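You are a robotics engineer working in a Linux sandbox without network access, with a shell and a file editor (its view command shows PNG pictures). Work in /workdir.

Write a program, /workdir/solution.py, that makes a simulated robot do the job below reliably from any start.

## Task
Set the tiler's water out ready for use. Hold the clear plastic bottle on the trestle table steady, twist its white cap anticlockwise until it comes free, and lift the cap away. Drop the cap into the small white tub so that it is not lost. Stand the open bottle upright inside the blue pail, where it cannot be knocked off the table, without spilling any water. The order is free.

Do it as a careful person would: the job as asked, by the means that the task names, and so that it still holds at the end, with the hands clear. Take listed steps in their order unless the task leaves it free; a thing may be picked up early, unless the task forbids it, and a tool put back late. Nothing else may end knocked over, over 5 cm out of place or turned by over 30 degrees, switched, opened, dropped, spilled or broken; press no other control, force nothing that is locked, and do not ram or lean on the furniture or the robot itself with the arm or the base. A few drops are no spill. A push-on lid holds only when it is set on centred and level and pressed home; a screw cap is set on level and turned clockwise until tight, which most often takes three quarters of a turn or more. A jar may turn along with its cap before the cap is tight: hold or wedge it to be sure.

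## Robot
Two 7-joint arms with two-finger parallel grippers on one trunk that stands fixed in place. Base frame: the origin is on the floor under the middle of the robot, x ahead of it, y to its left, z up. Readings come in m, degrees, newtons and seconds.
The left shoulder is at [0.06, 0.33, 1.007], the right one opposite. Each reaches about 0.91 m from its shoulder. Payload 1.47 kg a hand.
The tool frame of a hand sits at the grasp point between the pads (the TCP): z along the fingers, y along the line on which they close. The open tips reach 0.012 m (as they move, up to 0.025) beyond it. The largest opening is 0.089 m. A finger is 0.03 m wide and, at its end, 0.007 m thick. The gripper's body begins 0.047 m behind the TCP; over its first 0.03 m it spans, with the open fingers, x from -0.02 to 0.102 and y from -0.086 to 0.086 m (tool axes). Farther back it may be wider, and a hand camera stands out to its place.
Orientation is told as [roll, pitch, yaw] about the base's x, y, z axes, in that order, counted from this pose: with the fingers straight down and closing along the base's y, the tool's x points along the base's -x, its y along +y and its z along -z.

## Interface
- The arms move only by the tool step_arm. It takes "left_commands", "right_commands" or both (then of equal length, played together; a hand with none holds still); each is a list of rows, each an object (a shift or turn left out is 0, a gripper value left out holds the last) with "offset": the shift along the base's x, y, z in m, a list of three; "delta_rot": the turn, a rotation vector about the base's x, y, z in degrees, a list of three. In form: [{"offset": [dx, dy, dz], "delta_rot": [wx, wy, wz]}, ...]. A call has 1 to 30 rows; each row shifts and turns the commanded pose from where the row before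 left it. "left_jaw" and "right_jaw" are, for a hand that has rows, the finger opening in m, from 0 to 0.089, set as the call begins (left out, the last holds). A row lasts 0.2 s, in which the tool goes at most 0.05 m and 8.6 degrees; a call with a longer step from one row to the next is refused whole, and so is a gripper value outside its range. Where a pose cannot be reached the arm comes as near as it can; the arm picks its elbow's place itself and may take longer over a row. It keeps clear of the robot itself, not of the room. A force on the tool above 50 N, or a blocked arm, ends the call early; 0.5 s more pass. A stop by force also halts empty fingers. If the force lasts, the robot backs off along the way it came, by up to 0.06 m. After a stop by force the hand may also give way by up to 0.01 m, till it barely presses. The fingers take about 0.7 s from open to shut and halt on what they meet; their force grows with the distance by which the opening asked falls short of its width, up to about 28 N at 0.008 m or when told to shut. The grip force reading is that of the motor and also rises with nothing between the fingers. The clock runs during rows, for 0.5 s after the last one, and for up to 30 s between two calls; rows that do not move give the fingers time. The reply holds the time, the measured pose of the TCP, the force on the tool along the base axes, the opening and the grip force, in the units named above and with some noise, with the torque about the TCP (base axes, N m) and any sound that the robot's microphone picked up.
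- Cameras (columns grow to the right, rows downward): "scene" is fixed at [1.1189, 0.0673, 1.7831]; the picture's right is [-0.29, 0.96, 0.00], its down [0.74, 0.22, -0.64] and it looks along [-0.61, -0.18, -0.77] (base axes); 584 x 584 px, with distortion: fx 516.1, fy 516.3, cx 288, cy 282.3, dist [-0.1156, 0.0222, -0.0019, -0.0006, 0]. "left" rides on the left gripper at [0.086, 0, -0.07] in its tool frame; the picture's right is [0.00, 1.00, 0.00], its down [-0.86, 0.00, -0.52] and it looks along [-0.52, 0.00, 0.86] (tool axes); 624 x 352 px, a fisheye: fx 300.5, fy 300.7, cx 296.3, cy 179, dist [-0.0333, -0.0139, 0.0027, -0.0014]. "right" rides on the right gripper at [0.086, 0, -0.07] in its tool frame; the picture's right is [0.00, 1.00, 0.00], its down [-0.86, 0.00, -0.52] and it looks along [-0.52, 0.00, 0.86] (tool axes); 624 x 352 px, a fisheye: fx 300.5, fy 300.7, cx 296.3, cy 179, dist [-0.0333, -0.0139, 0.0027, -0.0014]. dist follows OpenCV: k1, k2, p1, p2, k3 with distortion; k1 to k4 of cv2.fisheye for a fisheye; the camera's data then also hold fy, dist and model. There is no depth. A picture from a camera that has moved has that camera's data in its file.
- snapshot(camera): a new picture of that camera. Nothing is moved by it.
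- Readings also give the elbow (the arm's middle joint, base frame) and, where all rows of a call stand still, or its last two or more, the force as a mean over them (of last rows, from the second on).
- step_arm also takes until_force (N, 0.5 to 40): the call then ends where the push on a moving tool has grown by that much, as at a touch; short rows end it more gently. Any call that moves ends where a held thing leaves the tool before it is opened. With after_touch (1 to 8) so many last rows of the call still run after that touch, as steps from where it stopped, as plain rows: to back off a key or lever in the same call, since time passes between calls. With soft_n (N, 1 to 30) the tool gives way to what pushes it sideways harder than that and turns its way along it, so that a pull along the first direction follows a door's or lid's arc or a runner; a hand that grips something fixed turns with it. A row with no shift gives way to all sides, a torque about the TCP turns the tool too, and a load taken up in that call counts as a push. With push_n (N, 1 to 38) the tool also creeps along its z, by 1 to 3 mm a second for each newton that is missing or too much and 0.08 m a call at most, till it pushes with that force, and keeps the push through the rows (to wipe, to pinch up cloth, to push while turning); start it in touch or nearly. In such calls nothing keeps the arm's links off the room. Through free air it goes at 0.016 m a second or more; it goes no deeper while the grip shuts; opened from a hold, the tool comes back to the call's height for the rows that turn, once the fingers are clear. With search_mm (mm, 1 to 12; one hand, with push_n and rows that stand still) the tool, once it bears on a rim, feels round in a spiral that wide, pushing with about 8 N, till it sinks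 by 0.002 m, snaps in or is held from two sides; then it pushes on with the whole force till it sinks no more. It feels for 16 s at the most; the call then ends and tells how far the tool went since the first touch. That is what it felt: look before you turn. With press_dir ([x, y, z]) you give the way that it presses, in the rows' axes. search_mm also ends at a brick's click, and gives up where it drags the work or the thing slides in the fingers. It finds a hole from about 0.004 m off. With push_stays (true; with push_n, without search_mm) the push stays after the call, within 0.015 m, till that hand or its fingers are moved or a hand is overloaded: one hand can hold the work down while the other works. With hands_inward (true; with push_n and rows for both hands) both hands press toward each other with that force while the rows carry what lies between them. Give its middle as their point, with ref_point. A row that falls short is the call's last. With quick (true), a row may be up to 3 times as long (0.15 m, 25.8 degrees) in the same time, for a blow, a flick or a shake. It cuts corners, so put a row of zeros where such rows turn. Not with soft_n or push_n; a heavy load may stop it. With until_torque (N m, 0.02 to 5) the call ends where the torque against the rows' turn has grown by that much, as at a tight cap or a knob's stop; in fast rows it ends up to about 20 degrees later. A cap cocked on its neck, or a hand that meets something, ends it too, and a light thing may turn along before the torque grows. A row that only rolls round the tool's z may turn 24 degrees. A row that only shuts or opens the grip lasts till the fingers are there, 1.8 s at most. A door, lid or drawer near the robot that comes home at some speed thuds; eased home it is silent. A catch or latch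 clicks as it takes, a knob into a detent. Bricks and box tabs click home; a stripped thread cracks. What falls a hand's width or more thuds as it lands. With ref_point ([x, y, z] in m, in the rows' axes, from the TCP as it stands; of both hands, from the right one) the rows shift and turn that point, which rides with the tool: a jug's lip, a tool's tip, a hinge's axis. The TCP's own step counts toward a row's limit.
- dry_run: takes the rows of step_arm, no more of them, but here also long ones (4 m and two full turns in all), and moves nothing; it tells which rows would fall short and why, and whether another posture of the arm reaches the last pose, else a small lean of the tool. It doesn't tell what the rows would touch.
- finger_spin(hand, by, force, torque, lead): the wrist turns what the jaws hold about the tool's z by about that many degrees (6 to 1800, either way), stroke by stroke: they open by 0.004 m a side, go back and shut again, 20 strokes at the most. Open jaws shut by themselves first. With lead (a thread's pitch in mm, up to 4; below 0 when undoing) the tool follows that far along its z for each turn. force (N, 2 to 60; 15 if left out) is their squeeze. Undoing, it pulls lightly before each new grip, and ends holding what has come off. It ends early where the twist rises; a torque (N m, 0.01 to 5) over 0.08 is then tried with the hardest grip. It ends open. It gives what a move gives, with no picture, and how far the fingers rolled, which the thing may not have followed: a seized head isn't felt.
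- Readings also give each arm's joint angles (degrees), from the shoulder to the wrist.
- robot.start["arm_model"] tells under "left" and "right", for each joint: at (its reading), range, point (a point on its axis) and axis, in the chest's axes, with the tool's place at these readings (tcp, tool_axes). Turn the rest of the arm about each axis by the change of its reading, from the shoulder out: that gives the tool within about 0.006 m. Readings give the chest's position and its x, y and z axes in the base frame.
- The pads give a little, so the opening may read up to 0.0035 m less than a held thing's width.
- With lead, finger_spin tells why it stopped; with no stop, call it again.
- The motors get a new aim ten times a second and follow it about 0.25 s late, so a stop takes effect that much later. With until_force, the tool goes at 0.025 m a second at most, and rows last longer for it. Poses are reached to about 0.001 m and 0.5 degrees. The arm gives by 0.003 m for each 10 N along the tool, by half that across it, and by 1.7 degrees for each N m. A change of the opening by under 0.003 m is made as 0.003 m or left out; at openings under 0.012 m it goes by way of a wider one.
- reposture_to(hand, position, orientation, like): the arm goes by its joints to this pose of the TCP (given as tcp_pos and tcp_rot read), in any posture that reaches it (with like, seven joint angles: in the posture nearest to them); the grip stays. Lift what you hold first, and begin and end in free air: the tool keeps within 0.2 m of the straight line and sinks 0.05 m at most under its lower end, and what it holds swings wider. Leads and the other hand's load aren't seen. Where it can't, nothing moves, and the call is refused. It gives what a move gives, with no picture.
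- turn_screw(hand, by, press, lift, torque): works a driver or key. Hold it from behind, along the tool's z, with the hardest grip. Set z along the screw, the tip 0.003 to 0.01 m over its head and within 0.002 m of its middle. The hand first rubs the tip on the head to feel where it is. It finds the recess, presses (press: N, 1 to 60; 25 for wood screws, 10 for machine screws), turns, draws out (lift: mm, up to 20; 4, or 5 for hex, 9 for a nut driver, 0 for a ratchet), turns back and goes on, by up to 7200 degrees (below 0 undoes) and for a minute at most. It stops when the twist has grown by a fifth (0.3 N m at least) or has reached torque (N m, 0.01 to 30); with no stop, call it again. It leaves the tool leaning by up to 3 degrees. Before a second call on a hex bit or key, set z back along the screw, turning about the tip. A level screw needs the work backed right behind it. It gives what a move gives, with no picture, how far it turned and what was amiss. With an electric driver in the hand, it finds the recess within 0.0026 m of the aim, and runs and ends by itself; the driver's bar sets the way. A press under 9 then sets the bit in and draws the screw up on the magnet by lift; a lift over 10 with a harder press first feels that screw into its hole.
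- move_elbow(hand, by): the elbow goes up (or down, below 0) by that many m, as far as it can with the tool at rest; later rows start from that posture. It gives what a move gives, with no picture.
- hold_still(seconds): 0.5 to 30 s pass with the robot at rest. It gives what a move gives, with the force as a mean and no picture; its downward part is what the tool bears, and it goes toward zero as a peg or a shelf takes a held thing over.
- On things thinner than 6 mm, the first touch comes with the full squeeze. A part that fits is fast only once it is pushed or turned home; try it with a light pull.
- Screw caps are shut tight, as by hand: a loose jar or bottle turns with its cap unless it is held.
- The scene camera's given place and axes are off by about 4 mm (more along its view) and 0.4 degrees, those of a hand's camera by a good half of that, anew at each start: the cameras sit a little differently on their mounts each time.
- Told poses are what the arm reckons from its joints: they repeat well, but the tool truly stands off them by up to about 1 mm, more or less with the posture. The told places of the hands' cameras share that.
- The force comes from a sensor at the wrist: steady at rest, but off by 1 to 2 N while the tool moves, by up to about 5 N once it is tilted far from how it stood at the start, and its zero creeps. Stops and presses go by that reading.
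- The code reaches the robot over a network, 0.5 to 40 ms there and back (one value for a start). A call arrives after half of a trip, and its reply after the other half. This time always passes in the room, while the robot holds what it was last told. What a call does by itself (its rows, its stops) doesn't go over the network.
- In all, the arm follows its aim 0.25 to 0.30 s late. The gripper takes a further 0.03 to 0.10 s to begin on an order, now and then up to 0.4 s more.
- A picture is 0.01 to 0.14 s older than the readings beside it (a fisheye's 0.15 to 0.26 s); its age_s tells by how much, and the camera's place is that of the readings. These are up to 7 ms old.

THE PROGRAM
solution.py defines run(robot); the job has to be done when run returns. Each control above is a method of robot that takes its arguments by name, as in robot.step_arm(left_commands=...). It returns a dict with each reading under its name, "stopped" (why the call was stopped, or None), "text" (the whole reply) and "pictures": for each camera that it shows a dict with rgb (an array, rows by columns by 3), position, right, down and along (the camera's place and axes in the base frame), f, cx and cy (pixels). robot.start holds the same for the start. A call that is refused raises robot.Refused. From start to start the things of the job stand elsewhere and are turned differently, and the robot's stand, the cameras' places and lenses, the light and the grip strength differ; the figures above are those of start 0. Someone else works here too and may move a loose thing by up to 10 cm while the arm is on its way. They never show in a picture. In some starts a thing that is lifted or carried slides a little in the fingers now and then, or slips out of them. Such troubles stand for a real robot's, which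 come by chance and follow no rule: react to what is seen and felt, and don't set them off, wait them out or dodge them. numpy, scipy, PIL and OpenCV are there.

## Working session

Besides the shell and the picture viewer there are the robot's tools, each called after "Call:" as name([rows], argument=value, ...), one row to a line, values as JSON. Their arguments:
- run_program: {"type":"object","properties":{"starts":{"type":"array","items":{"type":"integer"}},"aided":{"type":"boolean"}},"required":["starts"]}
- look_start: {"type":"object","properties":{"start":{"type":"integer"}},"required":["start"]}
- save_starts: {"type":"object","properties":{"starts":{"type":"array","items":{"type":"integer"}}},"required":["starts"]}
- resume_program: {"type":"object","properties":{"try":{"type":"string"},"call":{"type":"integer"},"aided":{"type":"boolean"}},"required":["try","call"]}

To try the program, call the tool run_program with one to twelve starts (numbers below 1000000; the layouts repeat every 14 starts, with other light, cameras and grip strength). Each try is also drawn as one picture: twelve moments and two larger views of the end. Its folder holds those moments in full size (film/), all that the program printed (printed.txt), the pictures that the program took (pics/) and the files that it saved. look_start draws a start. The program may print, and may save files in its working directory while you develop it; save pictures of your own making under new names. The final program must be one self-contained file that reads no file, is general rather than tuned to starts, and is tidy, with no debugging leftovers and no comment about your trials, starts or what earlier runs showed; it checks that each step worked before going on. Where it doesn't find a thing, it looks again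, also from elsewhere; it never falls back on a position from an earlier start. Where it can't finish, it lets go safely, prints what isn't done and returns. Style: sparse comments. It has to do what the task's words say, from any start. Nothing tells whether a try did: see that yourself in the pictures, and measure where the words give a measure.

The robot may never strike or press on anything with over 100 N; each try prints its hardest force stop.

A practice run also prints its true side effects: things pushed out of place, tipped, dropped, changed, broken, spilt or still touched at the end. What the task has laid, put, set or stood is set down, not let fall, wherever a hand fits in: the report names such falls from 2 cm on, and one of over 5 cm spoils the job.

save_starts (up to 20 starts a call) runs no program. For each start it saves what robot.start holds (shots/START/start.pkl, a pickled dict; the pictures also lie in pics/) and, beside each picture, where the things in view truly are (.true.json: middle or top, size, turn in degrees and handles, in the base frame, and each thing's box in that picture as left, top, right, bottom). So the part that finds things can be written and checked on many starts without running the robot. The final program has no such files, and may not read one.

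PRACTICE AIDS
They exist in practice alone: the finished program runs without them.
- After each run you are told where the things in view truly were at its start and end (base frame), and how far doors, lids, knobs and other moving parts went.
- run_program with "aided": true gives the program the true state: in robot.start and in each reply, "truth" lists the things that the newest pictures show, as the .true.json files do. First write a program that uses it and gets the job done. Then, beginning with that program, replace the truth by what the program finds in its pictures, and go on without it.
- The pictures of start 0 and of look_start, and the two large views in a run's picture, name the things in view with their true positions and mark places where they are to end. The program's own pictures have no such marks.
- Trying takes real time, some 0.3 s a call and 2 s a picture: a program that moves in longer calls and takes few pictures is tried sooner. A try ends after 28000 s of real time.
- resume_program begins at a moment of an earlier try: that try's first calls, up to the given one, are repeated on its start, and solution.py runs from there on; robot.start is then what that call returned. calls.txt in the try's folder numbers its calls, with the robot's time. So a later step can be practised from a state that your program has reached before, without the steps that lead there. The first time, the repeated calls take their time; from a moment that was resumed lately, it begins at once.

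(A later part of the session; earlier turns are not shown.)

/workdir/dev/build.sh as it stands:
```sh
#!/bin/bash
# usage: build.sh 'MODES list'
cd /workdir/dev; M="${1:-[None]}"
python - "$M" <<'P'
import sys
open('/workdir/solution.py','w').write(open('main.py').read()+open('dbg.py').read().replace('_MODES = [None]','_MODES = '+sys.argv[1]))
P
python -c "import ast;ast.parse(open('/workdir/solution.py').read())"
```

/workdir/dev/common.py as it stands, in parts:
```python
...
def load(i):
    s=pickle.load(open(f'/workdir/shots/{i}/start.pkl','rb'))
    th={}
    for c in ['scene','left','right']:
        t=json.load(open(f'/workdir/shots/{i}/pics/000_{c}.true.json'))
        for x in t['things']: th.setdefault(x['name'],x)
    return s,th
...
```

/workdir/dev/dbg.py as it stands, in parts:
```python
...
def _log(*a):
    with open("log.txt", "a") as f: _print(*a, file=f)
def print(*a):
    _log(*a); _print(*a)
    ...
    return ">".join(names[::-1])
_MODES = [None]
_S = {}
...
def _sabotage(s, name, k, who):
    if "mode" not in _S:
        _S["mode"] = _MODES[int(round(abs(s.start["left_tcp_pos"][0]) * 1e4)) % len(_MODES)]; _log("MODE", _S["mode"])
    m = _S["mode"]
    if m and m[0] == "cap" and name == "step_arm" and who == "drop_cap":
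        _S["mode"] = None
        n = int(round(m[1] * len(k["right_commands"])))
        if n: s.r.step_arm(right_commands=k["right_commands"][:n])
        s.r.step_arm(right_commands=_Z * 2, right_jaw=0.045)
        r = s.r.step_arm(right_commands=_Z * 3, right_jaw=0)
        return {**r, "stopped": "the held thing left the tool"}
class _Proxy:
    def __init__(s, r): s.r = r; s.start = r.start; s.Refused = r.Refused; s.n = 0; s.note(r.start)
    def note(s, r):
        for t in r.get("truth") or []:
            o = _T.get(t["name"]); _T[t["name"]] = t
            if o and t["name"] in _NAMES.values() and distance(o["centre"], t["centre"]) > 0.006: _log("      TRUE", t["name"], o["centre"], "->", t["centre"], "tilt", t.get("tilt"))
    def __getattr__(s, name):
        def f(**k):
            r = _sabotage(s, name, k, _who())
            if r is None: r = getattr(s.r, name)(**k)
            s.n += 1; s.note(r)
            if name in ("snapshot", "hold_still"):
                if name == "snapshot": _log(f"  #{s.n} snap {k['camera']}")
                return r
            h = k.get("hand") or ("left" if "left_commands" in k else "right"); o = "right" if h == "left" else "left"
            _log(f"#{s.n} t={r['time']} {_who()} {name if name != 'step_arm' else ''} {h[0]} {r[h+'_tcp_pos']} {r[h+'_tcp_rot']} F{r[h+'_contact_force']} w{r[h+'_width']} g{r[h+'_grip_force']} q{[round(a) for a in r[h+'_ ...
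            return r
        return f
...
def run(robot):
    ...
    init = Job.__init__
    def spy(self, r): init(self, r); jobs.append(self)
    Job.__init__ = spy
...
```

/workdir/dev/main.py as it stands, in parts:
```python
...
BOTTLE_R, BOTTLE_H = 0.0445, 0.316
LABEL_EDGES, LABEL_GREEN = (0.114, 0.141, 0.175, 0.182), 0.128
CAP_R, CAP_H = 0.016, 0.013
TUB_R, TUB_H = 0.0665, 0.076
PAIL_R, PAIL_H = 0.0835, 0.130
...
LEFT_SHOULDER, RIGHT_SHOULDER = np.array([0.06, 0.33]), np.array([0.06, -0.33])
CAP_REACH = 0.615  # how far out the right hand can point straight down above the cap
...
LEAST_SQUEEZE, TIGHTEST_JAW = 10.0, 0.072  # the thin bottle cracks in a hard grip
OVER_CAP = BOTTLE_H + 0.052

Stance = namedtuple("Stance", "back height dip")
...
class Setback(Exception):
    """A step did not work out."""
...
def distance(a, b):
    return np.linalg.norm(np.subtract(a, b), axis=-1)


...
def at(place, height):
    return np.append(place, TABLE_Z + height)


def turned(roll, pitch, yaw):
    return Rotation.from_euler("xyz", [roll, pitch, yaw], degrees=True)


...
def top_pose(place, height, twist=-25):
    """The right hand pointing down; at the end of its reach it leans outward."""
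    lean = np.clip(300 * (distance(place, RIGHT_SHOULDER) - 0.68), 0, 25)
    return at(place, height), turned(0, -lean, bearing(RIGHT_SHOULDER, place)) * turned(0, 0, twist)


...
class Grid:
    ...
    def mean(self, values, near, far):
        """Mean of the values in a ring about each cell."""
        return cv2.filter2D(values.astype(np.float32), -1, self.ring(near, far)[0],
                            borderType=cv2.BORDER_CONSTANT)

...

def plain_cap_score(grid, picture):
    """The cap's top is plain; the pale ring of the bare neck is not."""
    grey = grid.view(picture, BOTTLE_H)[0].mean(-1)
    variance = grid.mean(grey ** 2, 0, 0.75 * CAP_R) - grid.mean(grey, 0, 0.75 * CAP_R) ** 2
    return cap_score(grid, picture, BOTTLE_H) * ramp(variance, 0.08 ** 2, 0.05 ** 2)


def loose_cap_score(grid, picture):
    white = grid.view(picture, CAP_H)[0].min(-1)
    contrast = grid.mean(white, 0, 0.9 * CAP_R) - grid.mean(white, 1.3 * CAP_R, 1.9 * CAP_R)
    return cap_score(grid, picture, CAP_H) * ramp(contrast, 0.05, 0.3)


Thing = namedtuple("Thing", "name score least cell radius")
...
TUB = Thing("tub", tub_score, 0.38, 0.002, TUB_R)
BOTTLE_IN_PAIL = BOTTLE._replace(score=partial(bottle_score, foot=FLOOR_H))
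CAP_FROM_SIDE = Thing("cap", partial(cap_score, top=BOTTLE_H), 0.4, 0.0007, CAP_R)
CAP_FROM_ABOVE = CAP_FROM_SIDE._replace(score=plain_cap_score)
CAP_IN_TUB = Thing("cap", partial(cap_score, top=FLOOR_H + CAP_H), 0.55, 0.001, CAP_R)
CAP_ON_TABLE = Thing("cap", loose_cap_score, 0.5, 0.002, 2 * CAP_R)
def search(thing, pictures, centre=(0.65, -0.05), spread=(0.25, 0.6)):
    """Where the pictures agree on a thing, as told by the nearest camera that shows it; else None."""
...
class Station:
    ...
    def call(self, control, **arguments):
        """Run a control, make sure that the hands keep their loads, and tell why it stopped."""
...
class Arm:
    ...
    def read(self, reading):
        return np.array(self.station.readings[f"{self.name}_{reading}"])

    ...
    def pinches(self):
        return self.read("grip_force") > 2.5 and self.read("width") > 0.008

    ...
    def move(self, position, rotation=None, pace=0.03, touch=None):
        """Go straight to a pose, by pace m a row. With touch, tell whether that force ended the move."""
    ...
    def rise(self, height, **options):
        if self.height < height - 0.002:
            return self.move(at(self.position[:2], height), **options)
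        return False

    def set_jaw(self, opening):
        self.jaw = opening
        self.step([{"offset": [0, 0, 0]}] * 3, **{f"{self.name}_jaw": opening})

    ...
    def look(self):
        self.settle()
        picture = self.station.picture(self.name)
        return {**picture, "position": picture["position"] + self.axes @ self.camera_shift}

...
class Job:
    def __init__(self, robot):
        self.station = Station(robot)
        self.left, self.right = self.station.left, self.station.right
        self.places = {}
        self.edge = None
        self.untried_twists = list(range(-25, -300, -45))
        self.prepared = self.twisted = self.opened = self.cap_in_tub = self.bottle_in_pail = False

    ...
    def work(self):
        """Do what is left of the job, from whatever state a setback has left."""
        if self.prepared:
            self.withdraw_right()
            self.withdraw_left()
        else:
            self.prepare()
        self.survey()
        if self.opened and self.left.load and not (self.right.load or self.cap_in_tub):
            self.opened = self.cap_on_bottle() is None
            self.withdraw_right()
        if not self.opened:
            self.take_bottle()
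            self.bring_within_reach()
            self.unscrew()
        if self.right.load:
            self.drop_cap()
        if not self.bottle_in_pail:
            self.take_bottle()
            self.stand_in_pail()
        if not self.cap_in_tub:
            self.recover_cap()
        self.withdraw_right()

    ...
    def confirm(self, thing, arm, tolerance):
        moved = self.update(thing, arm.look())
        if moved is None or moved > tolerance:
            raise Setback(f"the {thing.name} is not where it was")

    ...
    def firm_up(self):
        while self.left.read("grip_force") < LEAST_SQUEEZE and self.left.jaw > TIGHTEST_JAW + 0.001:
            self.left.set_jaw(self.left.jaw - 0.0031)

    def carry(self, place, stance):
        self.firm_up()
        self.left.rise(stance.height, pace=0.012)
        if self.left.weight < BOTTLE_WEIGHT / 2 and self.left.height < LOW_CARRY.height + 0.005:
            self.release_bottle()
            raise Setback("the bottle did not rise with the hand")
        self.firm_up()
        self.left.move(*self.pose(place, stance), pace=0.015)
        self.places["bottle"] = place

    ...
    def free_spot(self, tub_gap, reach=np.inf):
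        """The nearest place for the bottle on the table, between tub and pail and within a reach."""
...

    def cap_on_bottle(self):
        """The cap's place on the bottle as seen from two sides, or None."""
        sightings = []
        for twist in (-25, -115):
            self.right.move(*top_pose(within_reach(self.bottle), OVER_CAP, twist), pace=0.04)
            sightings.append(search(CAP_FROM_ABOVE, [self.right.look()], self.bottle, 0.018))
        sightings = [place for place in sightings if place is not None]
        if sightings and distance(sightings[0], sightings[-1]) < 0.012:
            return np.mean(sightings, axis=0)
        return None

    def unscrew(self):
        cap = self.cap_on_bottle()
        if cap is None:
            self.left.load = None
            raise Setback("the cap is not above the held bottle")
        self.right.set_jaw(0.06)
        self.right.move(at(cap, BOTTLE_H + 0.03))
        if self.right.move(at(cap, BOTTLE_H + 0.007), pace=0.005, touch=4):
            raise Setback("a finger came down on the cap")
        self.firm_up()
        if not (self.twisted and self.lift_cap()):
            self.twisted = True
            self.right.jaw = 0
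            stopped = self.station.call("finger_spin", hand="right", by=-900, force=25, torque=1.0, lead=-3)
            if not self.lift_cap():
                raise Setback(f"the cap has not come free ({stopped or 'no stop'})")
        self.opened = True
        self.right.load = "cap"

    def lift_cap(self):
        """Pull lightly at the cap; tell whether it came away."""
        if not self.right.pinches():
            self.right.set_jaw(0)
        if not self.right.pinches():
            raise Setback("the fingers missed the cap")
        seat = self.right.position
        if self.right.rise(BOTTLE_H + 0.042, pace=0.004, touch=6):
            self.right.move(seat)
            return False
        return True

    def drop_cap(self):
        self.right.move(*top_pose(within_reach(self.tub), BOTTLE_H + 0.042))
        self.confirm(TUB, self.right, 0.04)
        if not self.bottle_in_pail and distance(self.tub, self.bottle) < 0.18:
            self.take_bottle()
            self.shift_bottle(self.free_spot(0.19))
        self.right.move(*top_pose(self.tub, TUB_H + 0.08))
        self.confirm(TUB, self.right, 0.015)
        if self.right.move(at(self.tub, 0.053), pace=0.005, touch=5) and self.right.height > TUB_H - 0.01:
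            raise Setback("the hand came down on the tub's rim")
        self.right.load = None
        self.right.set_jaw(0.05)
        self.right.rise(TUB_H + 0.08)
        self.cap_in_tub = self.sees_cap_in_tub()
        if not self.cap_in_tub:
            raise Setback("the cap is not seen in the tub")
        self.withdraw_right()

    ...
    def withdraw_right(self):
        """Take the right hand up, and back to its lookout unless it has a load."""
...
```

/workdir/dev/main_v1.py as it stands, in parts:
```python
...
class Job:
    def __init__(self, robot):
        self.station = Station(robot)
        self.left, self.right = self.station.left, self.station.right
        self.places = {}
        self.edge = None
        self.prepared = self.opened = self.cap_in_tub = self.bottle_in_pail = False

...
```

Call:
resume_program(try="017_start8", call=43, aided=true)

```text
start 8: the program ran to its end; ended at 125 s after 26 calls; force stops 0; side effects: bottle a is still touched; picture: runs/020_start8/film.png
truly, at the start (base frame, m): water bottle middle [0.598, -0.16, 0.881], turned -61.0 degrees; lid middle [0.598, -0.16, 1.035], turned -61.0 degrees; batch tub middle [0.639, -0.361, 0.763], turned -106.0 degrees; mixing pail middle [0.638, 0.183, 0.79], turned 54.0 degrees
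truly, at the end (base frame, m): water bottle middle [0.599, -0.16, 0.882], turned -58.0 degrees; lid middle [0.808, -0.053, 0.731], turned 88.0 degrees; batch tub middle [0.639, -0.361, 0.763], turned -106.0 degrees; mixing pail middle [0.638, 0.183, 0.79], turned 54.0 degrees; marked tile middle [0.99, -0.157, 0.775], turned -90.0 degrees; tile cutter middle [0.956, -0.24, 0.808], turned -90.0 degrees; breaker lever middle [0.953, 0.096, 0.81], turned to -0.0 degrees (shut 0.0, open 9.0)
truly, parts that move: breaker lever turns from 0 (shut) to 9 (open) degrees: -0 at the start, -0 to -0 on the way, -0 at the end
0 0.01 ([0.6, -0.159, 1.038], 0) plain z 1.0748 F [-0.1, 0.2, 0.5] Tz 0.01 w 0.0324 16.6 None  ([0.6, -0.159, 1.063], 0)
1 0.01 ([0.6, -0.159, 1.038], 1) twist z 1.0749 F [0.3, -0.1, 0.2] Tz 0.0 w 0.0319 15.8 None  ([0.599, -0.159, 1.062], 0)
2 0.007 ([0.599, -0.159, 1.038], 0) plain z 1.0728 F [-0.3, -0.4, 0.1] Tz 0.01 w 0.0319 16.3 None  ([0.6, -0.16, 1.062], 0)
3 0.007 ([0.6, -0.159, 1.038], 1) twist z 1.0726 F [0.0, 0.1, 0.0] Tz 0.0 w 0.0319 15.6 None  ([0.598, -0.157, 1.063], 1)
```

```bash
cd /workdir/dev; python - <<'E'
s=open('main.py').read()
a=s.index('def plain_cap_score'); b=s.index('def loose_cap_score')
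s=s[:a]+s[b:]
s=s.replace('''CAP_FROM_SIDE = Thing("cap", partial(cap_score, top=BOTTLE_H), 0.4, 0.0007, CAP_R)
CAP_FROM_ABOVE = CAP_FROM_SIDE._replace(score=plain_cap_score)
''','''CAP_ON_BOTTLE = Thing("cap", partial(cap_score, top=BOTTLE_H), 0.4, 0.0007, CAP_R)
''').replace("CAP_FROM_SIDE","CAP_ON_BOTTLE").replace("CAP_FROM_ABOVE","CAP_ON_BOTTLE")
s=s.replace('''        if self.opened and self.left.load and not (self.right.load or self.cap_in_tub):
            self.opened = self.cap_on_bottle() is None
            self.withdraw_right()
''','''        if self.neck is not None and self.left.load and not self.right.load:
            self.retake_cap()
''')
s=s.replace("self.prepared = self.twisted = self.opened =","self.prepared = self.opened =")
s=s.replace("        self.edge = None\n        self.untried","        self.edge = self.neck = None\n        self.untried")
s=s.replace('''    def carry(self, place, stance):
''','''    def carry(self, place, stance):
        self.neck = None
''')
a=s.index('    def cap_on_bottle(self):'); b=s.index('    def drop_cap(self):')
s=s[:a]+'''    def unscrew(self):
        sightings = []
        for twist in (-25, -115):
            self.right.move(*top_pose(self.bottle, OVER_CAP, twist), pace=0.04)
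            sightings.append(search(CAP_ON_BOTTLE, [self.right.look()], self.bottle, 0.018))
        sightings = [place for place in sightings if place is not None]
        if not sightings or distance(sightings[0], sightings[-1]) > 0.008:
            self.left.load = None
            raise Setback("the cap is not above the held bottle")
        self.straddle_cap(np.mean(sightings, axis=0))
        self.right.jaw = 0
        stopped = self.station.call("finger_spin", hand="right", by=-900, force=25, torque=1.0, lead=-3)
        if not self.right.pinches() or self.right.rise(CLEAR_OF_NECK, pace=0.004, touch=6):
            raise Setback(f"the cap has not come free ({stopped or 'no stop'})")
        self.opened = True
        self.right.load = "cap"

    def straddle_cap(self, place):
        self.neck = None
        self.right.set_jaw(0.06)
        self.right.move(at(place, BOTTLE_H + 0.03))
        if self.right.move(at(place, BOTTLE_H + 0.007), pace=0.005, touch=4):
            raise Setback("a finger came down on the cap")
        self.neck = place
        self.firm_up()

    def retake_cap(self):
        """Feel whether the cap is still on the neck; lift it off if it is loose."""
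        self.right.move(*top_pose(self.neck, OVER_CAP, -115), pace=0.04)
        self.straddle_cap(self.neck)
        self.right.set_jaw(NECK_WIDTH)
        twisted = turned(0, 0, 60) * self.right.rotation
        if self.right.read("width") < NECK_WIDTH + 0.004:
            self.opened = True
        elif self.right.move(at(self.neck, CLEAR_OF_NECK), twisted, pace=0.003, touch=10):
            self.opened = False
        else:
            self.opened, self.right.load = True, "cap"
            return
        self.neck = None
        self.withdraw_right()

'''+s[b:]
s=s.replace("BOTTLE_H + 0.042","CLEAR_OF_NECK")
s=s.replace("OVER_CAP = BOTTLE_H + 0.052\n","CLEAR_OF_NECK, OVER_CAP = BOTTLE_H + 0.042, BOTTLE_H + 0.052\n")
s=s.replace("CAP_R, CAP_H = 0.016, 0.013\n","CAP_R, CAP_H, NECK_WIDTH = 0.016, 0.013, 0.025\n")
s=s.replace('''CLEAR_OF_NECK))
        self.confirm(TUB, self.right, 0.04)''','''CLEAR_OF_NECK))
        self.neck = None
        self.confirm(TUB, self.right, 0.04)''')
open('main.py','w').write(s)

d=open('dbg.py').read()
d=d.replace('''class _Proxy:''','''    if m and m[0] == "belief" and name == m[1] and who.startswith(m[2]):
        _S["mode"] = None
        j = _S["job"]; j.places[m[3]] = j.places[m[3]] + m[4]; _log("   BELIEF", m[3], j.places[m[3]])
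class _Proxy:''')
d=d.replace("jobs.append(self)","jobs.append(self); _S['job'] = self")
d=d.replace('''_S["mode"] = _MODES[int(round(abs(s.start["left_tcp_pos"][0]) * 1e4)) % len(_MODES)]''','''_S["mode"] = _MODES.get(int(round(abs(s.start["left_tcp_pos"][0]) * 1e4)))''').replace("_MODES = [None]","_MODES = {}")
open('dbg.py','w').write(d)
open('build.sh','w').write('''#!/bin/bash
# usage: build.sh '{start: mode}'
cd /workdir/dev; M="${1:-dict()}"
python - "$M" <<'P'
import sys,pickle
M={int(round(abs(pickle.load(open(f'/workdir/shots/{i}/start.pkl','rb'))["left_tcp_pos"][0])*1e4)):m for i,m in eval(sys.argv[1]).items()}
assert len(M)==len(eval(sys.argv[1]))
open('/workdir/solution.py','w').write(open('main.py').read()+open('dbg.py').read().replace('_MODES = {}','_MODES = '+repr(M)))
P
python -m pyflakes main.py 2>/dev/null; python -c "import ast;ast.parse(open('/workdir/solution.py').read())"
''')
E
sed -n '/def drop_cap/,/def recover_cap/p' main.py; python - <<'E'
import sys; sys.path.insert(0,'/workdir/dev')
from common import load
for i in range(14):
    s,t=load(i); print(i,[t[n]['centre'][:2] for n in('batch tub','water bottle','mixing pail')])
E
```

```text
    def drop_cap(self):
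        self.right.move(*top_pose(within_reach(self.tub), CLEAR_OF_NECK))
        self.neck = None
        self.confirm(TUB, self.right, 0.04)
        if not self.bottle_in_pail and distance(self.tub, self.bottle) < 0.18:
            self.take_bottle()
            self.shift_bottle(self.free_spot(0.19))
        self.right.move(*top_pose(self.tub, TUB_H + 0.08))
        self.confirm(TUB, self.right, 0.015)
        if self.right.move(at(self.tub, 0.053), pace=0.005, touch=5) and self.right.height > TUB_H - 0.01:
            raise Setback("the hand came down on the tub's rim")
        self.right.load = None
        self.right.set_jaw(0.05)
        self.right.rise(TUB_H + 0.08)
        self.cap_in_tub = self.sees_cap_in_tub()
        if not self.cap_in_tub:
            raise Setback("the cap is not seen in the tub")
        self.withdraw_right()

    def sees_cap_in_tub(self):
        for ahead in (0, 0.04, 0.08):
            self.right.move(*top_pose(self.tub + ahead * heading(bearing(RIGHT_SHOULDER, self.tub) - 25), TUB_H + 0.08))
            cap = search(CAP_IN_TUB, [self.right.look()], self.tub, 0.045)
            if cap is not None:
                return True
        return False

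    def recover_cap(self):
0 [[0.609, -0.457], [0.605, -0.02], [0.599, 0.252]]
1 [[0.647, -0.171], [0.615, 0.059], [0.637, 0.289]]
2 [[0.652, -0.176], [0.653, 0.059], [0.671, 0.244]]
3 [[0.606, -0.391], [0.619, -0.043], [0.64, 0.35]]
4 [[0.713, -0.237], [0.692, 0.004], [0.678, 0.209]]
5 [[0.634, -0.285], [0.647, -0.023], [0.624, 0.207]]
6 [[0.699, -0.354], [0.701, -0.057], [0.68, 0.128]]
7 [[0.607, -0.455], [0.664, -0.19], [0.632, -0.007]]
8 [[0.639, -0.361], [0.598, -0.16], [0.638, 0.183]]
9 [[0.605, -0.39], [0.574, -0.076], [0.602, 0.122]]
10 [[0.623, -0.263], [0.652, -0.06], [0.627, 0.163]]
11 [[0.655, -0.37], [0.597, -0.099], [0.641, 0.128]]
12 [[0.67, -0.27], [0.689, 0.028], [0.609, 0.201]]
13 [[0.57, -0.356], [0.612, -0.102], [0.568, 0.119]]
```

```bash
cd /workdir/dev; python - <<'E'
d=open('dbg.py').read()
d=d.replace('''class _Proxy:''','''    if m and m[0] == "arm" and name == "hold_still" and who.endswith("watch_pail"):
        _S["mode"] = None
        s.r.step_arm(left_commands=[{"offset": [m[1] / 8, m[2] / 8, 0]}] * 8)
    if m and m[0] == "fail" and name == "snapshot" and who.endswith(m[1]):
        raise Setback("sabotage")
class _Proxy:''')
open('dbg.py','w').write(d)
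E
./build.sh '{8:("cap",0),26:("cap",0),12:("cap",0),10:("cap",0),0:("belief","finger_spin","unscrew","pail",(0.03,-0.09)),5:("belief","finger_spin","unscrew","pail",(0.0,0.1)),3:("arm",0,-0.05),13:("arm",0.03,-0.09),1:("belief","finger_spin","unscrew","tub",(0.05,-0.08)),4:("fail","watch_pail"),9:("fail","drop_cap>confirm")}'
```

```text
(no output)
```

Call:
run_program(starts=[8,26,12,10,0,5,3,13,1,4,9], aided=true)

```text
start 8: the program ran to its end; ended at 176 s after 92 calls; force stops 0; side effects: none; picture: runs/021_start8/film.png
truly, at the start (base frame, m): water bottle middle [0.598, -0.16, 0.881], turned -61.0 degrees; lid middle [0.598, -0.16, 1.035], turned -61.0 degrees; batch tub middle [0.639, -0.361, 0.763], turned -106.0 degrees; mixing pail middle [0.638, 0.183, 0.79], turned 54.0 degrees
truly, at the end (base frame, m): water bottle middle [0.643, 0.186, 0.885], turned -30.0 degrees; lid middle [0.636, -0.358, 0.735], turned 92.0 degrees; batch tub middle [0.639, -0.361, 0.763], turned -107.0 degrees; mixing pail middle [0.638, 0.183, 0.79], turned 54.0 degrees
truly, parts that move: breaker lever turns from 0 (shut) to 9 (open) degrees: -0 at the start, -0 to -0 on the way, -0 at the end; scoring lever turns from 0 (shut) to 45 (open) degrees: -0 at the start, -0 to -0 on the way, -0 at the end; mitre guide turns from 0 (shut) to 45 (open) degrees: 0 at the start, 0 to 0 on the way, 0 at the end; scoring wheel turns from 0 (shut) to 360 (open) degrees: -0 at the start, -0 to -0 on the way, -0 at the end; cutter carriage slides from 0 (shut) to 645 (open) mm: 0 at the start, 0 to 0 on the way, 0 at the end; nipper handle turns from 0 (shut) to 12 (open) degrees: -0 at the start, -0 to -0 on the way, -0 at the end
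Setback: the cap slipped from the fingers.
Done: the cap is in the tub and the open bottle stands in the pail.

start 26: the program ran to its end; ended at 202 s after 103 calls; force stops 0; side effects: none; picture: runs/021_start26/film.png
truly, at the start (base frame, m): water bottle middle [0.689, 0.028, 0.881], turned 42.0 degrees; lid middle [0.689, 0.028, 1.035], turned 42.0 degrees; batch tub middle [0.67, -0.27, 0.763], turned 2.0 degrees; mixing pail middle [0.609, 0.201, 0.79], turned 176.0 degrees
truly, at the end (base frame, m): water bottle middle [0.609, 0.205, 0.885], turned 58.0 degrees; lid middle [0.671, -0.268, 0.735], turned 6.0 degrees; batch tub middle [0.67, -0.27, 0.763], turned 2.0 degrees; mixing pail middle [0.609, 0.201, 0.79], turned 176.0 degrees
truly, parts that move: breaker lever turns from 0 (shut) to 9 (open) degrees: -0 at the start, -0 to -0 on the way, -0 at the end; scoring lever turns from 0 (shut) to 45 (open) degrees: -0 at the start, -0 to -0 on the way, -0 at the end; scoring wheel turns from 0 (shut) to 360 (open) degrees: -0 at the start, -0 to -0 on the way, -0 at the end; mitre guide turns from 0 (shut) to 45 (open) degrees: 0 at the start, 0 to 0 on the way, 0 at the end; cutter carriage slides from 0 (shut) to 645 (open) mm: 0 at the start, 0 to 0 on the way, 0 at the end; nipper handle turns from 0 (shut) to 12 (open) degrees: -0 at the start, -0 to -0 on the way, -0 at the end
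Setback: the cap slipped from the fingers.
Done: the cap is in the tub and the open bottle stands in the pail.

start 12: the program ran to its end; ended at 186 s after 97 calls; force stops 0; side effects: none; picture: runs/021_start12/film.png
truly, at the start (base frame, m): water bottle middle [0.689, 0.028, 0.881], turned 42.0 degrees; lid middle [0.689, 0.028, 1.035], turned 42.0 degrees; batch tub middle [0.67, -0.27, 0.763], turned 2.0 degrees; mixing pail middle [0.609, 0.201, 0.79], turned 176.0 degrees
truly, at the end (base frame, m): water bottle middle [0.607, 0.199, 0.885], turned 53.0 degrees; lid middle [0.668, -0.271, 0.735], turned -167.0 degrees; batch tub middle [0.67, -0.27, 0.763], turned 2.0 degrees; mixing pail middle [0.609, 0.201, 0.79], turned 176.0 degrees
truly, parts that move: breaker lever turns from 0 (shut) to 9 (open) degrees: -0 at the start, -0 to -0 on the way, -0 at the end; scoring lever turns from 0 (shut) to 45 (open) degrees: -0 at the start, -0 to -0 on the way, -0 at the end; scoring wheel turns from 0 (shut) to 360 (open) degrees: -0 at the start, -0 to -0 on the way, -0 at the end; mitre guide turns from 0 (shut) to 45 (open) degrees: 0 at the start, 0 to 0 on the way, 0 at the end; cutter carriage slides from 0 (shut) to 645 (open) mm: 0 at the start, 0 to 0 on the way, 0 at the end; nipper handle turns from 0 (shut) to 12 (open) degrees: -0 at the start, -0 to -0 on the way, -0 at the end
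Setback: the cap slipped from the fingers.
Done: the cap is in the tub and the open bottle stands in the pail.

start 10: the program ran to its end; ended at 181 s after 101 calls; force stops 0; side effects: none; picture: runs/021_start10/film.png
truly, at the start (base frame, m): water bottle middle [0.652, -0.06, 0.881], turned 27.0 degrees; lid middle [0.652, -0.06, 1.035], turned 27.0 degrees; batch tub middle [0.623, -0.263, 0.763], turned -48.0 degrees; mixing pail middle [0.627, 0.163, 0.79], turned -149.0 degrees
truly, at the end (base frame, m): water bottle middle [0.624, 0.165, 0.885], turned 45.0 degrees; lid middle [0.623, -0.267, 0.735], turned -178.0 degrees; batch tub middle [0.623, -0.263, 0.763], turned -48.0 degrees; mixing pail middle [0.627, 0.163, 0.79], turned -149.0 degrees
truly, parts that move: breaker lever turns from 0 (shut) to 9 (open) degrees: -0 at the start, -0 to -0 on the way, -0 at the end; scoring lever turns from 0 (shut) to 45 (open) degrees: -0 at the start, -0 to -0 on the way, -0 at the end; mitre guide turns from 0 (shut) to 45 (open) degrees: 0 at the start, 0 to 0 on the way, 0 at the end; scoring wheel turns from 0 (shut) to 360 (open) degrees: -0 at the start, -0 to -0 on the way, -0 at the end
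Setback: the cap slipped from the fingers.
Done: the cap is in the tub and the open bottle stands in the pail.

start 0: the program ran to its end; ended at 140 s after 80 calls; force stops 0; side effects: none; picture: runs/021_start0/film.png
truly, at the start (base frame, m): water bottle middle [0.605, -0.02, 0.881], turned -153.0 degrees; lid middle [0.605, -0.02, 1.035], turned -153.0 degrees; batch tub middle [0.609, -0.457, 0.763], turned 143.0 degrees; mixing pail middle [0.599, 0.252, 0.79], turned -90.0 degrees
truly, at the end (base frame, m): water bottle middle [0.6, 0.255, 0.885], turned -134.0 degrees; lid middle [0.611, -0.458, 0.735], turned -108.0 degrees; batch tub middle [0.609, -0.457, 0.763], turned 143.0 degrees; mixing pail middle [0.599, 0.252, 0.79], turned -90.0 degrees
truly, parts that move: breaker lever turns from 0 (shut) to 9 (open) degrees: -0 at the start, -0 to -0 on the way, -0 at the end; scoring lever turns from 0 (shut) to 45 (open) degrees: -0 at the start, -0 to -0 on the way, -0 at the end; mitre guide turns from 0 (shut) to 45 (open) degrees: 0 at the start, 0 to 0 on the way, 0 at the end; scoring wheel turns from 0 (shut) to 360 (open) degrees: -0 at the start, -0 to -0 on the way, -0 at the end; cutter carriage slides from 0 (shut) to 645 (open) mm: 0 at the start, 0 to 0 on the way, 0 at the end; nipper handle turns from 0 (shut) to 12 (open) degrees: -0 at the start, -0 to -0 on the way, -0 at the end
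Done: the cap is in the tub and the open bottle stands in the pail.

start 5: the program ran to its end; ended at 144 s after 81 calls; force stops 0; side effects: none; picture: runs/021_start5/film.png
truly, at the start (base frame, m): water bottle middle [0.647, -0.023, 0.881], turned 133.0 degrees; lid middle [0.647, -0.023, 1.035], turned 133.0 degrees; batch tub middle [0.634, -0.285, 0.763], turned -43.0 degrees; mixing pail middle [0.624, 0.207, 0.79], turned 113.0 degrees
truly, at the end (base frame, m): water bottle middle [0.626, 0.208, 0.885], turned 150.0 degrees; lid middle [0.634, -0.283, 0.735], turned -164.0 degrees; batch tub middle [0.634, -0.285, 0.763], turned -43.0 degrees; mixing pail middle [0.624, 0.207, 0.79], turned 113.0 degrees
truly, parts that move: breaker lever turns from 0 (shut) to 9 (open) degrees: -0 at the start, -0 to -0 on the way, -0 at the end; scoring lever turns from 0 (shut) to 45 (open) degrees: -0 at the start, -0 to -0 on the way, -0 at the end; mitre guide turns from 0 (shut) to 45 (open) degrees: 0 at the start, 0 to 0 on the way, 0 at the end; nipper handle turns from 0 (shut) to 12 (open) degrees: -0 at the start, -0 to -0 on the way, -0 at the end
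Done: the cap is in the tub and the open bottle stands in the pail.

start 3: the program ran to its end; ended at 146 s after 79 calls; force stops 0; side effects: none; picture: runs/021_start3/film.png
truly, at the start (base frame, m): water bottle middle [0.619, -0.043, 0.881], turned 149.0 degrees; lid middle [0.619, -0.043, 1.035], turned 149.0 degrees; batch tub middle [0.606, -0.391, 0.763], turned 56.0 degrees; mixing pail middle [0.64, 0.35, 0.79], turned -24.0 degrees
truly, at the end (base frame, m): water bottle middle [0.642, 0.304, 0.885], turned 169.0 degrees; lid middle [0.602, -0.405, 0.735], turned -155.0 degrees; batch tub middle [0.606, -0.391, 0.763], turned 56.0 degrees; mixing pail middle [0.64, 0.329, 0.79], turned -23.0 degrees
truly, parts that move: breaker lever turns from 0 (shut) to 9 (open) degrees: -0 at the start, -0 to -0 on the way, -0 at the end; scoring lever turns from 0 (shut) to 45 (open) degrees: -0 at the start, -0 to -0 on the way, -0 at the end; mitre guide turns from 0 (shut) to 45 (open) degrees: 0 at the start, 0 to 0 on the way, 0 at the end; cutter carriage slides from 0 (shut) to 645 (open) mm: 0 at the start, 0 to 0 on the way, 0 at the end; nipper handle turns from 0 (shut) to 12 (open) degrees: -0 at the start, -0 to -0 on the way, -0 at the end
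Done: the cap is in the tub and the open bottle stands in the pail.

start 13: the program ran to its end; ended at 147 s after 83 calls; force stops 0; side effects: none; picture: runs/021_start13/film.png
truly, at the start (base frame, m): water bottle middle [0.612, -0.102, 0.881], turned 89.0 degrees; lid middle [0.612, -0.102, 1.035], turned 89.0 degrees; batch tub middle [0.57, -0.356, 0.763], turned 51.0 degrees; mixing pail middle [0.568, 0.119, 0.79], turned 50.0 degrees
truly, at the end (base frame, m): water bottle middle [0.567, 0.119, 0.885], turned 109.0 degrees; lid middle [0.569, -0.357, 0.735], turned 153.0 degrees; batch tub middle [0.57, -0.356, 0.763], turned 51.0 degrees; mixing pail middle [0.568, 0.119, 0.79], turned 50.0 degrees
truly, parts that move: breaker lever turns from 0 (shut) to 9 (open) degrees: -0 at the start, -0 to -0 on the way, -0 at the end; scoring lever turns from 0 (shut) to 45 (open) degrees: -0 at the start, -0 to -0 on the way, -0 at the end; mitre guide turns from 0 (shut) to 45 (open) degrees: 0 at the start, 0 to 0 on the way, 0 at the end; scoring wheel turns from 0 (shut) to 360 (open) degrees: -0 at the start, -0 to -0 on the way, -0 at the end; nipper handle turns from 0 (shut) to 12 (open) degrees: -0 at the start, -0 to -0 on the way, -0 at the end
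Done: the cap is in the tub and the open bottle stands in the pail.

start 1: the program ran to its end; ended at 147 s after 89 calls; force stops 0; side effects: none; picture: runs/021_start1/film.png
truly, at the start (base frame, m): water bottle middle [0.615, 0.059, 0.881], turned 111.0 degrees; lid middle [0.615, 0.059, 1.035], turned 111.0 degrees; batch tub middle [0.647, -0.171, 0.763], turned 93.0 degrees; mixing pail middle [0.637, 0.289, 0.79], turned -75.0 degrees
truly, at the end (base frame, m): water bottle middle [0.636, 0.292, 0.885], turned 122.0 degrees; lid middle [0.645, -0.172, 0.735], turned 176.0 degrees; batch tub middle [0.647, -0.171, 0.763], turned 93.0 degrees; mixing pail middle [0.637, 0.289, 0.79], turned -75.0 degrees
truly, parts that move: breaker lever turns from 0 (shut) to 9 (open) degrees: -0 at the start, -0 to -0 on the way, -0 at the end; scoring lever turns from 0 (shut) to 45 (open) degrees: -0 at the start, -0 to -0 on the way, -0 at the end; oil spray button slides from 0 (shut) to 4 (open) mm: -0 at the start, -0 to -0 on the way, -0 at the end; nipper handle turns from 0 (shut) to 12 (open) degrees: -0 at the start, -0 to -0 on the way, -0 at the end
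Setback: the tub is not where it was.
Done: the cap is in the tub and the open bottle stands in the pail.

start 4: the program ran to its end; ended at 277 s after 196 calls; force stops 0; side effects: none; picture: runs/021_start4/film.png
truly, at the start (base frame, m): water bottle middle [0.692, 0.004, 0.881], turned 128.0 degrees; lid middle [0.692, 0.004, 1.035], turned 128.0 degrees; batch tub middle [0.713, -0.237, 0.763], turned -30.0 degrees; mixing pail middle [0.678, 0.209, 0.79], turned -141.0 degrees
truly, at the end (base frame, m): water bottle middle [0.64, 0.061, 0.881], turned 135.0 degrees; lid middle [0.713, -0.236, 0.735], turned -169.0 degrees; batch tub middle [0.713, -0.237, 0.763], turned -30.0 degrees; mixing pail middle [0.678, 0.209, 0.79], turned -141.0 degrees
truly, parts that move: breaker lever turns from 0 (shut) to 9 (open) degrees: -0 at the start, -0 to -0 on the way, -0 at the end; scoring wheel turns from 0 (shut) to 360 (open) degrees: -0 at the start, -0 to -0 on the way, -0 at the end; mitre guide turns from 0 (shut) to 45 (open) degrees: 0 at the start, 0 to 0 on the way, 0 at the end; scoring lever turns from 0 (shut) to 45 (open) degrees: -0 at the start, -0 to -0 on the way, -0 at the end
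Setback: sabotage.
Setback: sabotage.
Setback: sabotage.
Setback: sabotage.
Setback: sabotage.
Setback: sabotage.
Setback: sabotage.
Setback: sabotage.
Setback: sabotage.
Setback: sabotage.
Not done: the bottle is not in the pail

start 9: the program ran to its end; ended at 148 s after 117 calls; force stops 1, the hardest at 50 N; side effects: none; picture: runs/021_start9/film.png
truly, at the start (base frame, m): water bottle middle [0.574, -0.076, 0.881], turned 166.0 degrees; lid middle [0.574, -0.076, 1.035], turned 166.0 degrees; batch tub middle [0.605, -0.39, 0.763], turned -76.0 degrees; mixing pail middle [0.602, 0.122, 0.79], turned 72.0 degrees
truly, at the end (base frame, m): water bottle middle [0.573, -0.076, 0.881], turned 163.0 degrees; lid middle [0.604, -0.389, 0.735], turned -133.0 degrees; batch tub middle [0.606, -0.388, 0.763], turned -76.0 degrees; mixing pail middle [0.602, 0.122, 0.79], turned 72.0 degrees
truly, parts that move: breaker lever turns from 0 (shut) to 9 (open) degrees: -0 at the start, -0 to -0 on the way, -0 at the end; scoring lever turns from 0 (shut) to 45 (open) degrees: -0 at the start, -0 to -0 on the way, -0 at the end; mitre guide turns from 0 (shut) to 45 (open) degrees: 0 at the start, 0 to 0 on the way, 0 at the end; scoring wheel turns from 0 (shut) to 360 (open) degrees: -0 at the start, -0 to -0 on the way, -0 at the end; cutter carriage slides from 0 (shut) to 645 (open) mm: 0 at the start, 0 to 0 on the way, 0 at the end
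Setback: sabotage.
Setback: sabotage.
Setback: sabotage.
Setback: sabotage.
Setback: sabotage.
Setback: sabotage.
Setback: sabotage.
Setback: sabotage.
Setback: sabotage.
Setback: sabotage.
Not done: the cap is not in the tub; the bottle is not in the pail
```

```bash
cd /workdir; tail -22 runs/021_start9/log.txt | cut -c1-300; echo; grep -A14 -m1 "watch_pail" runs/021_start13/log.txt | cut -c1-220; echo; grep -A14 -m1 "watch_pail" runs/021_start3/log.txt | cut -c1-220
```

```text
    see tub [ 0.6036 -0.3887] max [0.82, 0.73, 0.84] err [-1.4  1.3]
    see pail [0.5981 0.132 ] max [0.82, 0.0, 0.0] err [-3.9 10. ]
#104 t=115.1 drop_cap  r [0.6036, -0.3884, 1.0821] [-0.5, -0.2, -31.5] F[0.2, 0.1, 0.0] w0.0318 g27.9 q[23, 17, -36, 80, 9, 86, -161] | F[0.8, 0.6, -0.7] g12.8
Setback: sabotage.
      TRUE lid [0.603, -0.388, 1.072] -> [0.603, -0.388, 0.922] tilt 3
#106 t=122.6 let_go>put_cap_down  r [0.6035, -0.3881, 0.9318] [-0.5, -0.2, -31.6] F[0.0, 0.2, 0.1] w0.0318 g28.1 q[25, 20, -36, 102, 12, 63, -163] | F[0.9, 0.6, -0.7] g12.9
      TRUE lid [0.603, -0.388, 0.922] -> [0.603, -0.388, 0.773] tilt 3
#107 t=129.2 let_go>put_cap_down  r [0.6035, -0.3881, 0.7827] [-0.5, -0.2, -31.6] F[-0.2, 0.1, -0.1] w0.0318 g28.1 q[22, 33, -30, 109, 23, 44, -170] | F[0.8, 0.6, -0.7] g12.3
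      TRUE lid [0.603, -0.388, 0.773] -> [0.603, -0.388, 0.749] tilt 2
#108 t=131.2 let_go>put_cap_down  r [0.6038, -0.3885, 0.7594] [0.0, -0.4, -31.5] F[0.0, -0.2, -0.2] w0.0318 g28.6 q[15, 34, -22, 110, 19, 39, -168] | F[0.7, 0.9, -0.8] g13.0 STOP stopped in row 6 (right hand): the force on the tool changed by as much as was asked; the commanded pose now l
      TRUE lid [0.603, -0.388, 0.749] -> [0.604, -0.389, 0.736] tilt 0
#109 t=132.5 let_go>withdraw_right  r [0.6039, -0.3884, 0.7602] [-0.5, -0.3, -31.5] F[-0.8, 0.1, 3.1] w0.05 g0.0 q[15, 34, -23, 110, 19, 40, -167] | F[0.9, 0.5, -0.7] g13.1
#110 t=134.2 let_go>withdraw_right  r [0.604, -0.3884, 0.9251] [-0.1, -0.1, -31.4] F[-0.1, 0.3, 0.0] w0.05 g0.0 q[17, 18, -26, 103, 9, 61, -161] | F[0.8, 0.7, -0.3] g12.8
#111 t=136.0 let_go>withdraw_right  r [0.6036, -0.3881, 1.0813] [-0.2, 0.0, -31.4] F[0.3, 0.5, -0.4] w0.05 g0.1 q[17, 16, -28, 80, 7, 86, -159] | F[1.0, -0.1, -1.0] g13.3
#112 t=138.7 let_go>withdraw_right  r [0.4206, -0.3308, 1.1201] [-0.2, 0.0, -9.8] F[0.2, 0.3, 0.1] w0.05 g0.0 q[27, -24, -20, 113, -8, 89, -162] | F[0.6, 0.4, -0.8] g12.7
#113 t=141.0 let_go>withdraw_right  r [0.4198, -0.3298, 1.1203] [-0.2, 0.0, -9.8] F[0.2, 0.4, 0.0] w0.0889 g0.1 q[27, -24, -20, 113, -8, 89, -162] | F[0.9, 0.3, -0.8] g13.8
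#114 t=142.6 let_go>withdraw_left  l [0.5688, -0.0729, 0.9005] [-0.1, 82.3, 141.7] F[1.0, 0.0, -0.7] w0.0886 g0.0 q[40, 45, -2, 122, 0, -70, 1] | F[0.3, 0.4, 0.0] g0.2
#115 t=145.3 let_go>withdraw_left  l [0.567, -0.0713, 0.9847] [-0.1, 82.2, 141.7] F[1.1, -0.2, -0.8] w0.0886 g0.1 q[40, 30, -2, 128, 0, -61, 1] | F[0.4, 0.3, 0.0] g0.1
#116 t=146.9 let_go>withdraw_left  l [0.4978, -0.0168, 1.0001] [-0.2, 82.2, 141.6] F[0.9, -0.4, -0.7] w0.0886 g0.2 q[40, 18, -1, 147, 0, -67, 0] | F[0.1, 0.1, 0.1] g0.2
#117 t=148.4 let_go>withdraw_left  l [0.4588, 0.0137, 1.1102] [0.5, 69.8, 142.5] F[0.9, 0.3, -0.7] w0.0886 g0.0 q[39, -20, 0, 153, 3, -23, -2] | F[-0.1, 0.0, -0.1] g0.1
Not done: the cap is not in the tub; the bottle is not in the pail
edge 0.4784543771047944 cal [-1.7  0.4 -3.3] [ 2.7  4.  -1.3]

#59 t=109.1 stand_in_pail>watch_pail  r [0.4345, -0.1626, 1.1051] [44.6, -0.1, -18.6] F[1.2, -1.1, 4.1] w0.0888 g0.1 q[37, -35, -24, 137, 29, 53, -161] | F[-3.5, -0.6, -4.6] g12.9
      TRUE water bottle [0.569, 0.117, 1.053] -> [0.599, 0.028, 1.053] tilt 1
  #61 snap right
    see pail [0.5662 0.119 ] max [0.66] err [-1.8 -0. ]
      TRUE water bottle [0.599, 0.028, 1.053] -> [0.599, 0.028, 1.012] tilt 0
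#62 t=115.1 stand_in_pail>set_down  l [0.5945, 0.0288, 1.034] [-0.8, 82.4, 156.4] F[-3.5, -0.4, -3.1] w0.0785 g11.8 q[34, 19, 2, 135, 15, -58, -7] | F[1.0, -1.2, 4.2] g0.0 STOP stopped in row 11 (left hand): the force on
#63 t=116.2 stand_in_pail>set_down  l [0.5946, 0.0292, 1.0339] [0.4, 82.5, 157.5] F[-3.4, -1.1, -1.6] w0.0785 g11.9 q[33, 19, 2, 135, 15, -58, -7] | F[1.1, -1.2, 4.1] g0.0 STOP stopped in row 3 (left hand): the force on 
#64 t=116.9 stand_in_pail>set_down  l [0.5946, 0.029, 1.0338] [0.0, 82.5, 157.2] F[-3.9, -0.8, -0.3] w0.0785 g12.1 q[33, 19, 2, 135, 15, -58, -7] | F[1.2, -1.1, 3.9] g0.1
#65 t=117.7 stand_in_pail>set_down  l [0.5947, 0.0289, 1.0338] [-0.2, 82.4, 157.0] F[-3.9, -0.7, 2.6] w0.0785 g12.0 q[33, 19, 2, 135, 15, -58, -7] | F[1.3, -1.3, 4.1] g0.1
      TRUE water bottle [0.599, 0.028, 1.012] -> [0.599, 0.028, 1.051] tilt 0
#66 t=119.8 stand_in_pail>carry  l [0.5948, 0.0294, 1.0732] [0.0, 82.4, 157.1] F[-3.6, -0.5, -4.4] w0.0785 g12.0 q[34, 13, 2, 135, 17, -51, -9] | F[1.2, -1.2, 4.1] g0.0
      TRUE water bottle [0.599, 0.028, 1.051] -> [0.567, 0.12, 1.053] tilt 0
#67 t=121.9 stand_in_pail>carry  l [0.5628, 0.1212, 1.0751] [0.9, 82.1, 158.6] F[-3.4, -0.7, -4.5] w0.0779 g12.1 q[25, 1, -2, 150, 0, -54, 0] | F[1.0, -1.2, 4.0] g0.1
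#68 t=122.7 stand_in_pail>watch_pail  r [0.4335, -0.161, 1.1053] [45.1, 0.1, -18.3] F[1.1, -1.3, 3.8] w0.0888 g0.1 q[37, -35, -24, 137, 30, 53, -162] | F[-3.4, -0.8, -4.5] g12.3
  #70 snap right

#63 t=117.1 stand_in_pail>watch_pail  r [0.5485, 0.0558, 1.1048] [45.4, 0.2, -10.3] F[0.5, 0.1, 0.1] w0.0888 g0.0 q[34, 7, -5, 100, 46, 51, -164] | F[0.3, 0.2, -6.5] g11.8
      TRUE water bottle [0.643, 0.351, 1.055] -> [0.643, 0.302, 1.055] tilt 1
  #65 snap right
    see pail [0.641  0.3511] max [0.63] err [1.  1.1]
      TRUE water bottle [0.643, 0.302, 1.055] -> [0.643, 0.302, 1.01] tilt 1
      TRUE mixing pail [0.64, 0.35, 0.79] -> [0.64, 0.342, 0.79] tilt 0
#66 t=123.2 stand_in_pail>set_down  l [0.6371, 0.3029, 1.0289] [1.6, 81.7, 166.5] F[0.3, 0.4, -6.9] w0.0808 g12.5 q[3, 16, -13, 140, -28, -62, 15] | F[0.5, 0.1, -0.2] g0.0 STOP stopped in row 12 (left hand): the force on
      TRUE water bottle [0.643, 0.302, 1.01] -> [0.643, 0.302, 0.886] tilt 1
      TRUE mixing pail [0.64, 0.342, 0.79] -> [0.64, 0.33, 0.79] tilt 0
#67 t=129.3 stand_in_pail>set_down  l [0.6367, 0.3029, 0.9049] [1.2, 81.9, 166.2] F[-0.2, 0.7, -4.9] w0.0808 g12.0 q[2, 40, -10, 135, -22, -79, 8] | F[0.4, 0.2, -0.2] g0.1 STOP stopped in row 28 (left hand): the force on
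#68 t=130.3 stand_in_pail>set_down  l [0.6366, 0.303, 0.9049] [1.4, 81.9, 166.4] F[-0.7, 0.8, -4.0] w0.0808 g12.6 q[2, 40, -10, 135, -22, -79, 8] | F[0.3, 0.2, -0.3] g0.0 STOP stopped in row 2 (left hand): the force on t
#69 t=131.0 stand_in_pail>set_down  l [0.6366, 0.3031, 0.9049] [1.5, 81.9, 166.4] F[-0.9, 0.8, -2.5] w0.0808 g12.5 q[2, 40, -10, 135, -22, -79, 8] | F[0.2, 0.1, -0.2] g0.0
#70 t=131.8 stand_in_pail>set_down  l [0.6364, 0.3031, 0.9048] [1.3, 82.0, 166.3] F[-1.5, 0.7, 0.5] w0.0812 g12.3 q[2, 40, -10, 135, -22, -80, 8] | F[0.3, 0.2, -0.2] g0.1
#71 t=134.0 stand_in_pail>release_bottle>withdraw_left  l [0.6361, 0.3038, 0.905] [1.1, 81.9, 166.2] F[0.3, 1.9, -0.1] w0.0888 g0.1 q[2, 40, -10, 135, -22, -79, 8] | F[0.3, 0.2, -0.1] g0.0
#72 t=136.8 stand_in_pail>release_bottle>withdraw_left  l [0.6332, 0.3039, 0.9831] [1.3, 81.9, 166.3] F[-0.4, 0.4, 0.1] w0.0888 g0.1 q[2, 25, -11, 140, -25, -69, 11] | F[0.3, 0.3, -0.3] g0.0
```

```bash
cd /workdir/dev; grep STOP ../runs/021_start9/log.txt | cut -c150-420 | tail -3; cat > t13.py <<'E'
from main import *
import types
rng=np.random.default_rng(0); out=[]
while len(out)<1500:
    e=rng.choice([0.48,0.53,0.58])
    tub=np.array([e+rng.uniform(0.07,0.15),rng.uniform(-0.48,-0.15)]); b=np.array([e+rng.uniform(0.06,0.17),rng.uniform(-0.2,0.1)]); p=np.array([e+rng.uniform(0.065,0.15),rng.uniform(-0.03,0.38)])
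    if b[1]-tub[1]<0.19 or p[1]-b[1]<0.165: continue
    j=Job.__new__(Job); j.places=dict(tub=tub,bottle=b,pail=p); j.edge=e
    s=j.free_spot(BOTTLE_R+TUB_R+0.016,CAP_REACH); j.places['bottle']=s
    s2=j.free_spot(0.19) if distance(s,tub)<0.18 else s
    out.append([distance(s,RIGHT_SHOULDER),s[0]-e,distance(s,tub),distance(s,p),s2[0]-e,distance(s2,tub),distance(s2,p),distance(s,LEFT_SHOULDER),distance(tub,RIGHT_SHOULDER),e,*tub,*b,*p,*s])
o=np.array(out); np.set_printoptions(precision=3,suppress=True,linewidth=200)
print('reach edge tub pail | edge2 tub2 pail2 | leftreach tubreach');print(o[:,:9].min(0));print(o[:,:9].max(0));print(np.percentile(o[:,:9],[1,5,95,99],axis=0))
print(o[np.argsort(-o[:,0])[:5]])
E
python t13.py
```

```text
, -1.6, -0.6] g13.5 STOP the force on the tool passed its limit at 50 N (the readings are from after the stop); the commanded pose is n
 F[0.7, 0.9, -0.8] g13.0 STOP stopped in row 6 (right hand): the force on the tool changed by as much as was asked; the commanded pose now l
reach edge tub pail | edge2 tub2 pail2 | leftreach tubreach
[0.507 0.034 0.126 0.166 0.048 0.18  0.166 0.538 0.49 ]
[0.624 0.169 0.528 0.573 0.169 0.528 0.573 0.817 0.685]
[[0.525 0.044 0.127 0.177 0.048 0.184 0.177 0.555 0.496]
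 [0.557 0.048 0.174 0.202 0.049 0.19  0.201 0.585 0.507]
 [0.616 0.137 0.438 0.472 0.137 0.438 0.471 0.776 0.664]
 [0.618 0.157 0.495 0.52  0.157 0.495 0.52  0.8   0.676]]
[[ 0.624  0.034  0.126  0.408  0.05   0.191  0.337  0.668  0.616  0.58   0.653 -0.163  0.738  0.029  0.65   0.364  0.614 -0.043]
 [ 0.622  0.037  0.128  0.366  0.049  0.19   0.295  0.676  0.635  0.58   0.674 -0.168  0.687  0.039  0.71   0.301  0.617 -0.053]
 [ 0.622  0.037  0.127  0.389  0.049  0.19   0.316  0.676  0.64   0.58   0.679 -0.165  0.705  0.093  0.693  0.328  0.617 -0.053]
 [ 0.621  0.04   0.128  0.438  0.05   0.19   0.356  0.683  0.674  0.58   0.71  -0.151  0.684  0.041  0.722  0.365  0.62  -0.061]
 [ 0.621  0.039  0.126  0.418  0.051  0.191  0.343  0.681  0.641  0.58   0.68  -0.169  0.667  0.035  0.692  0.353  0.619 -0.059]]
```

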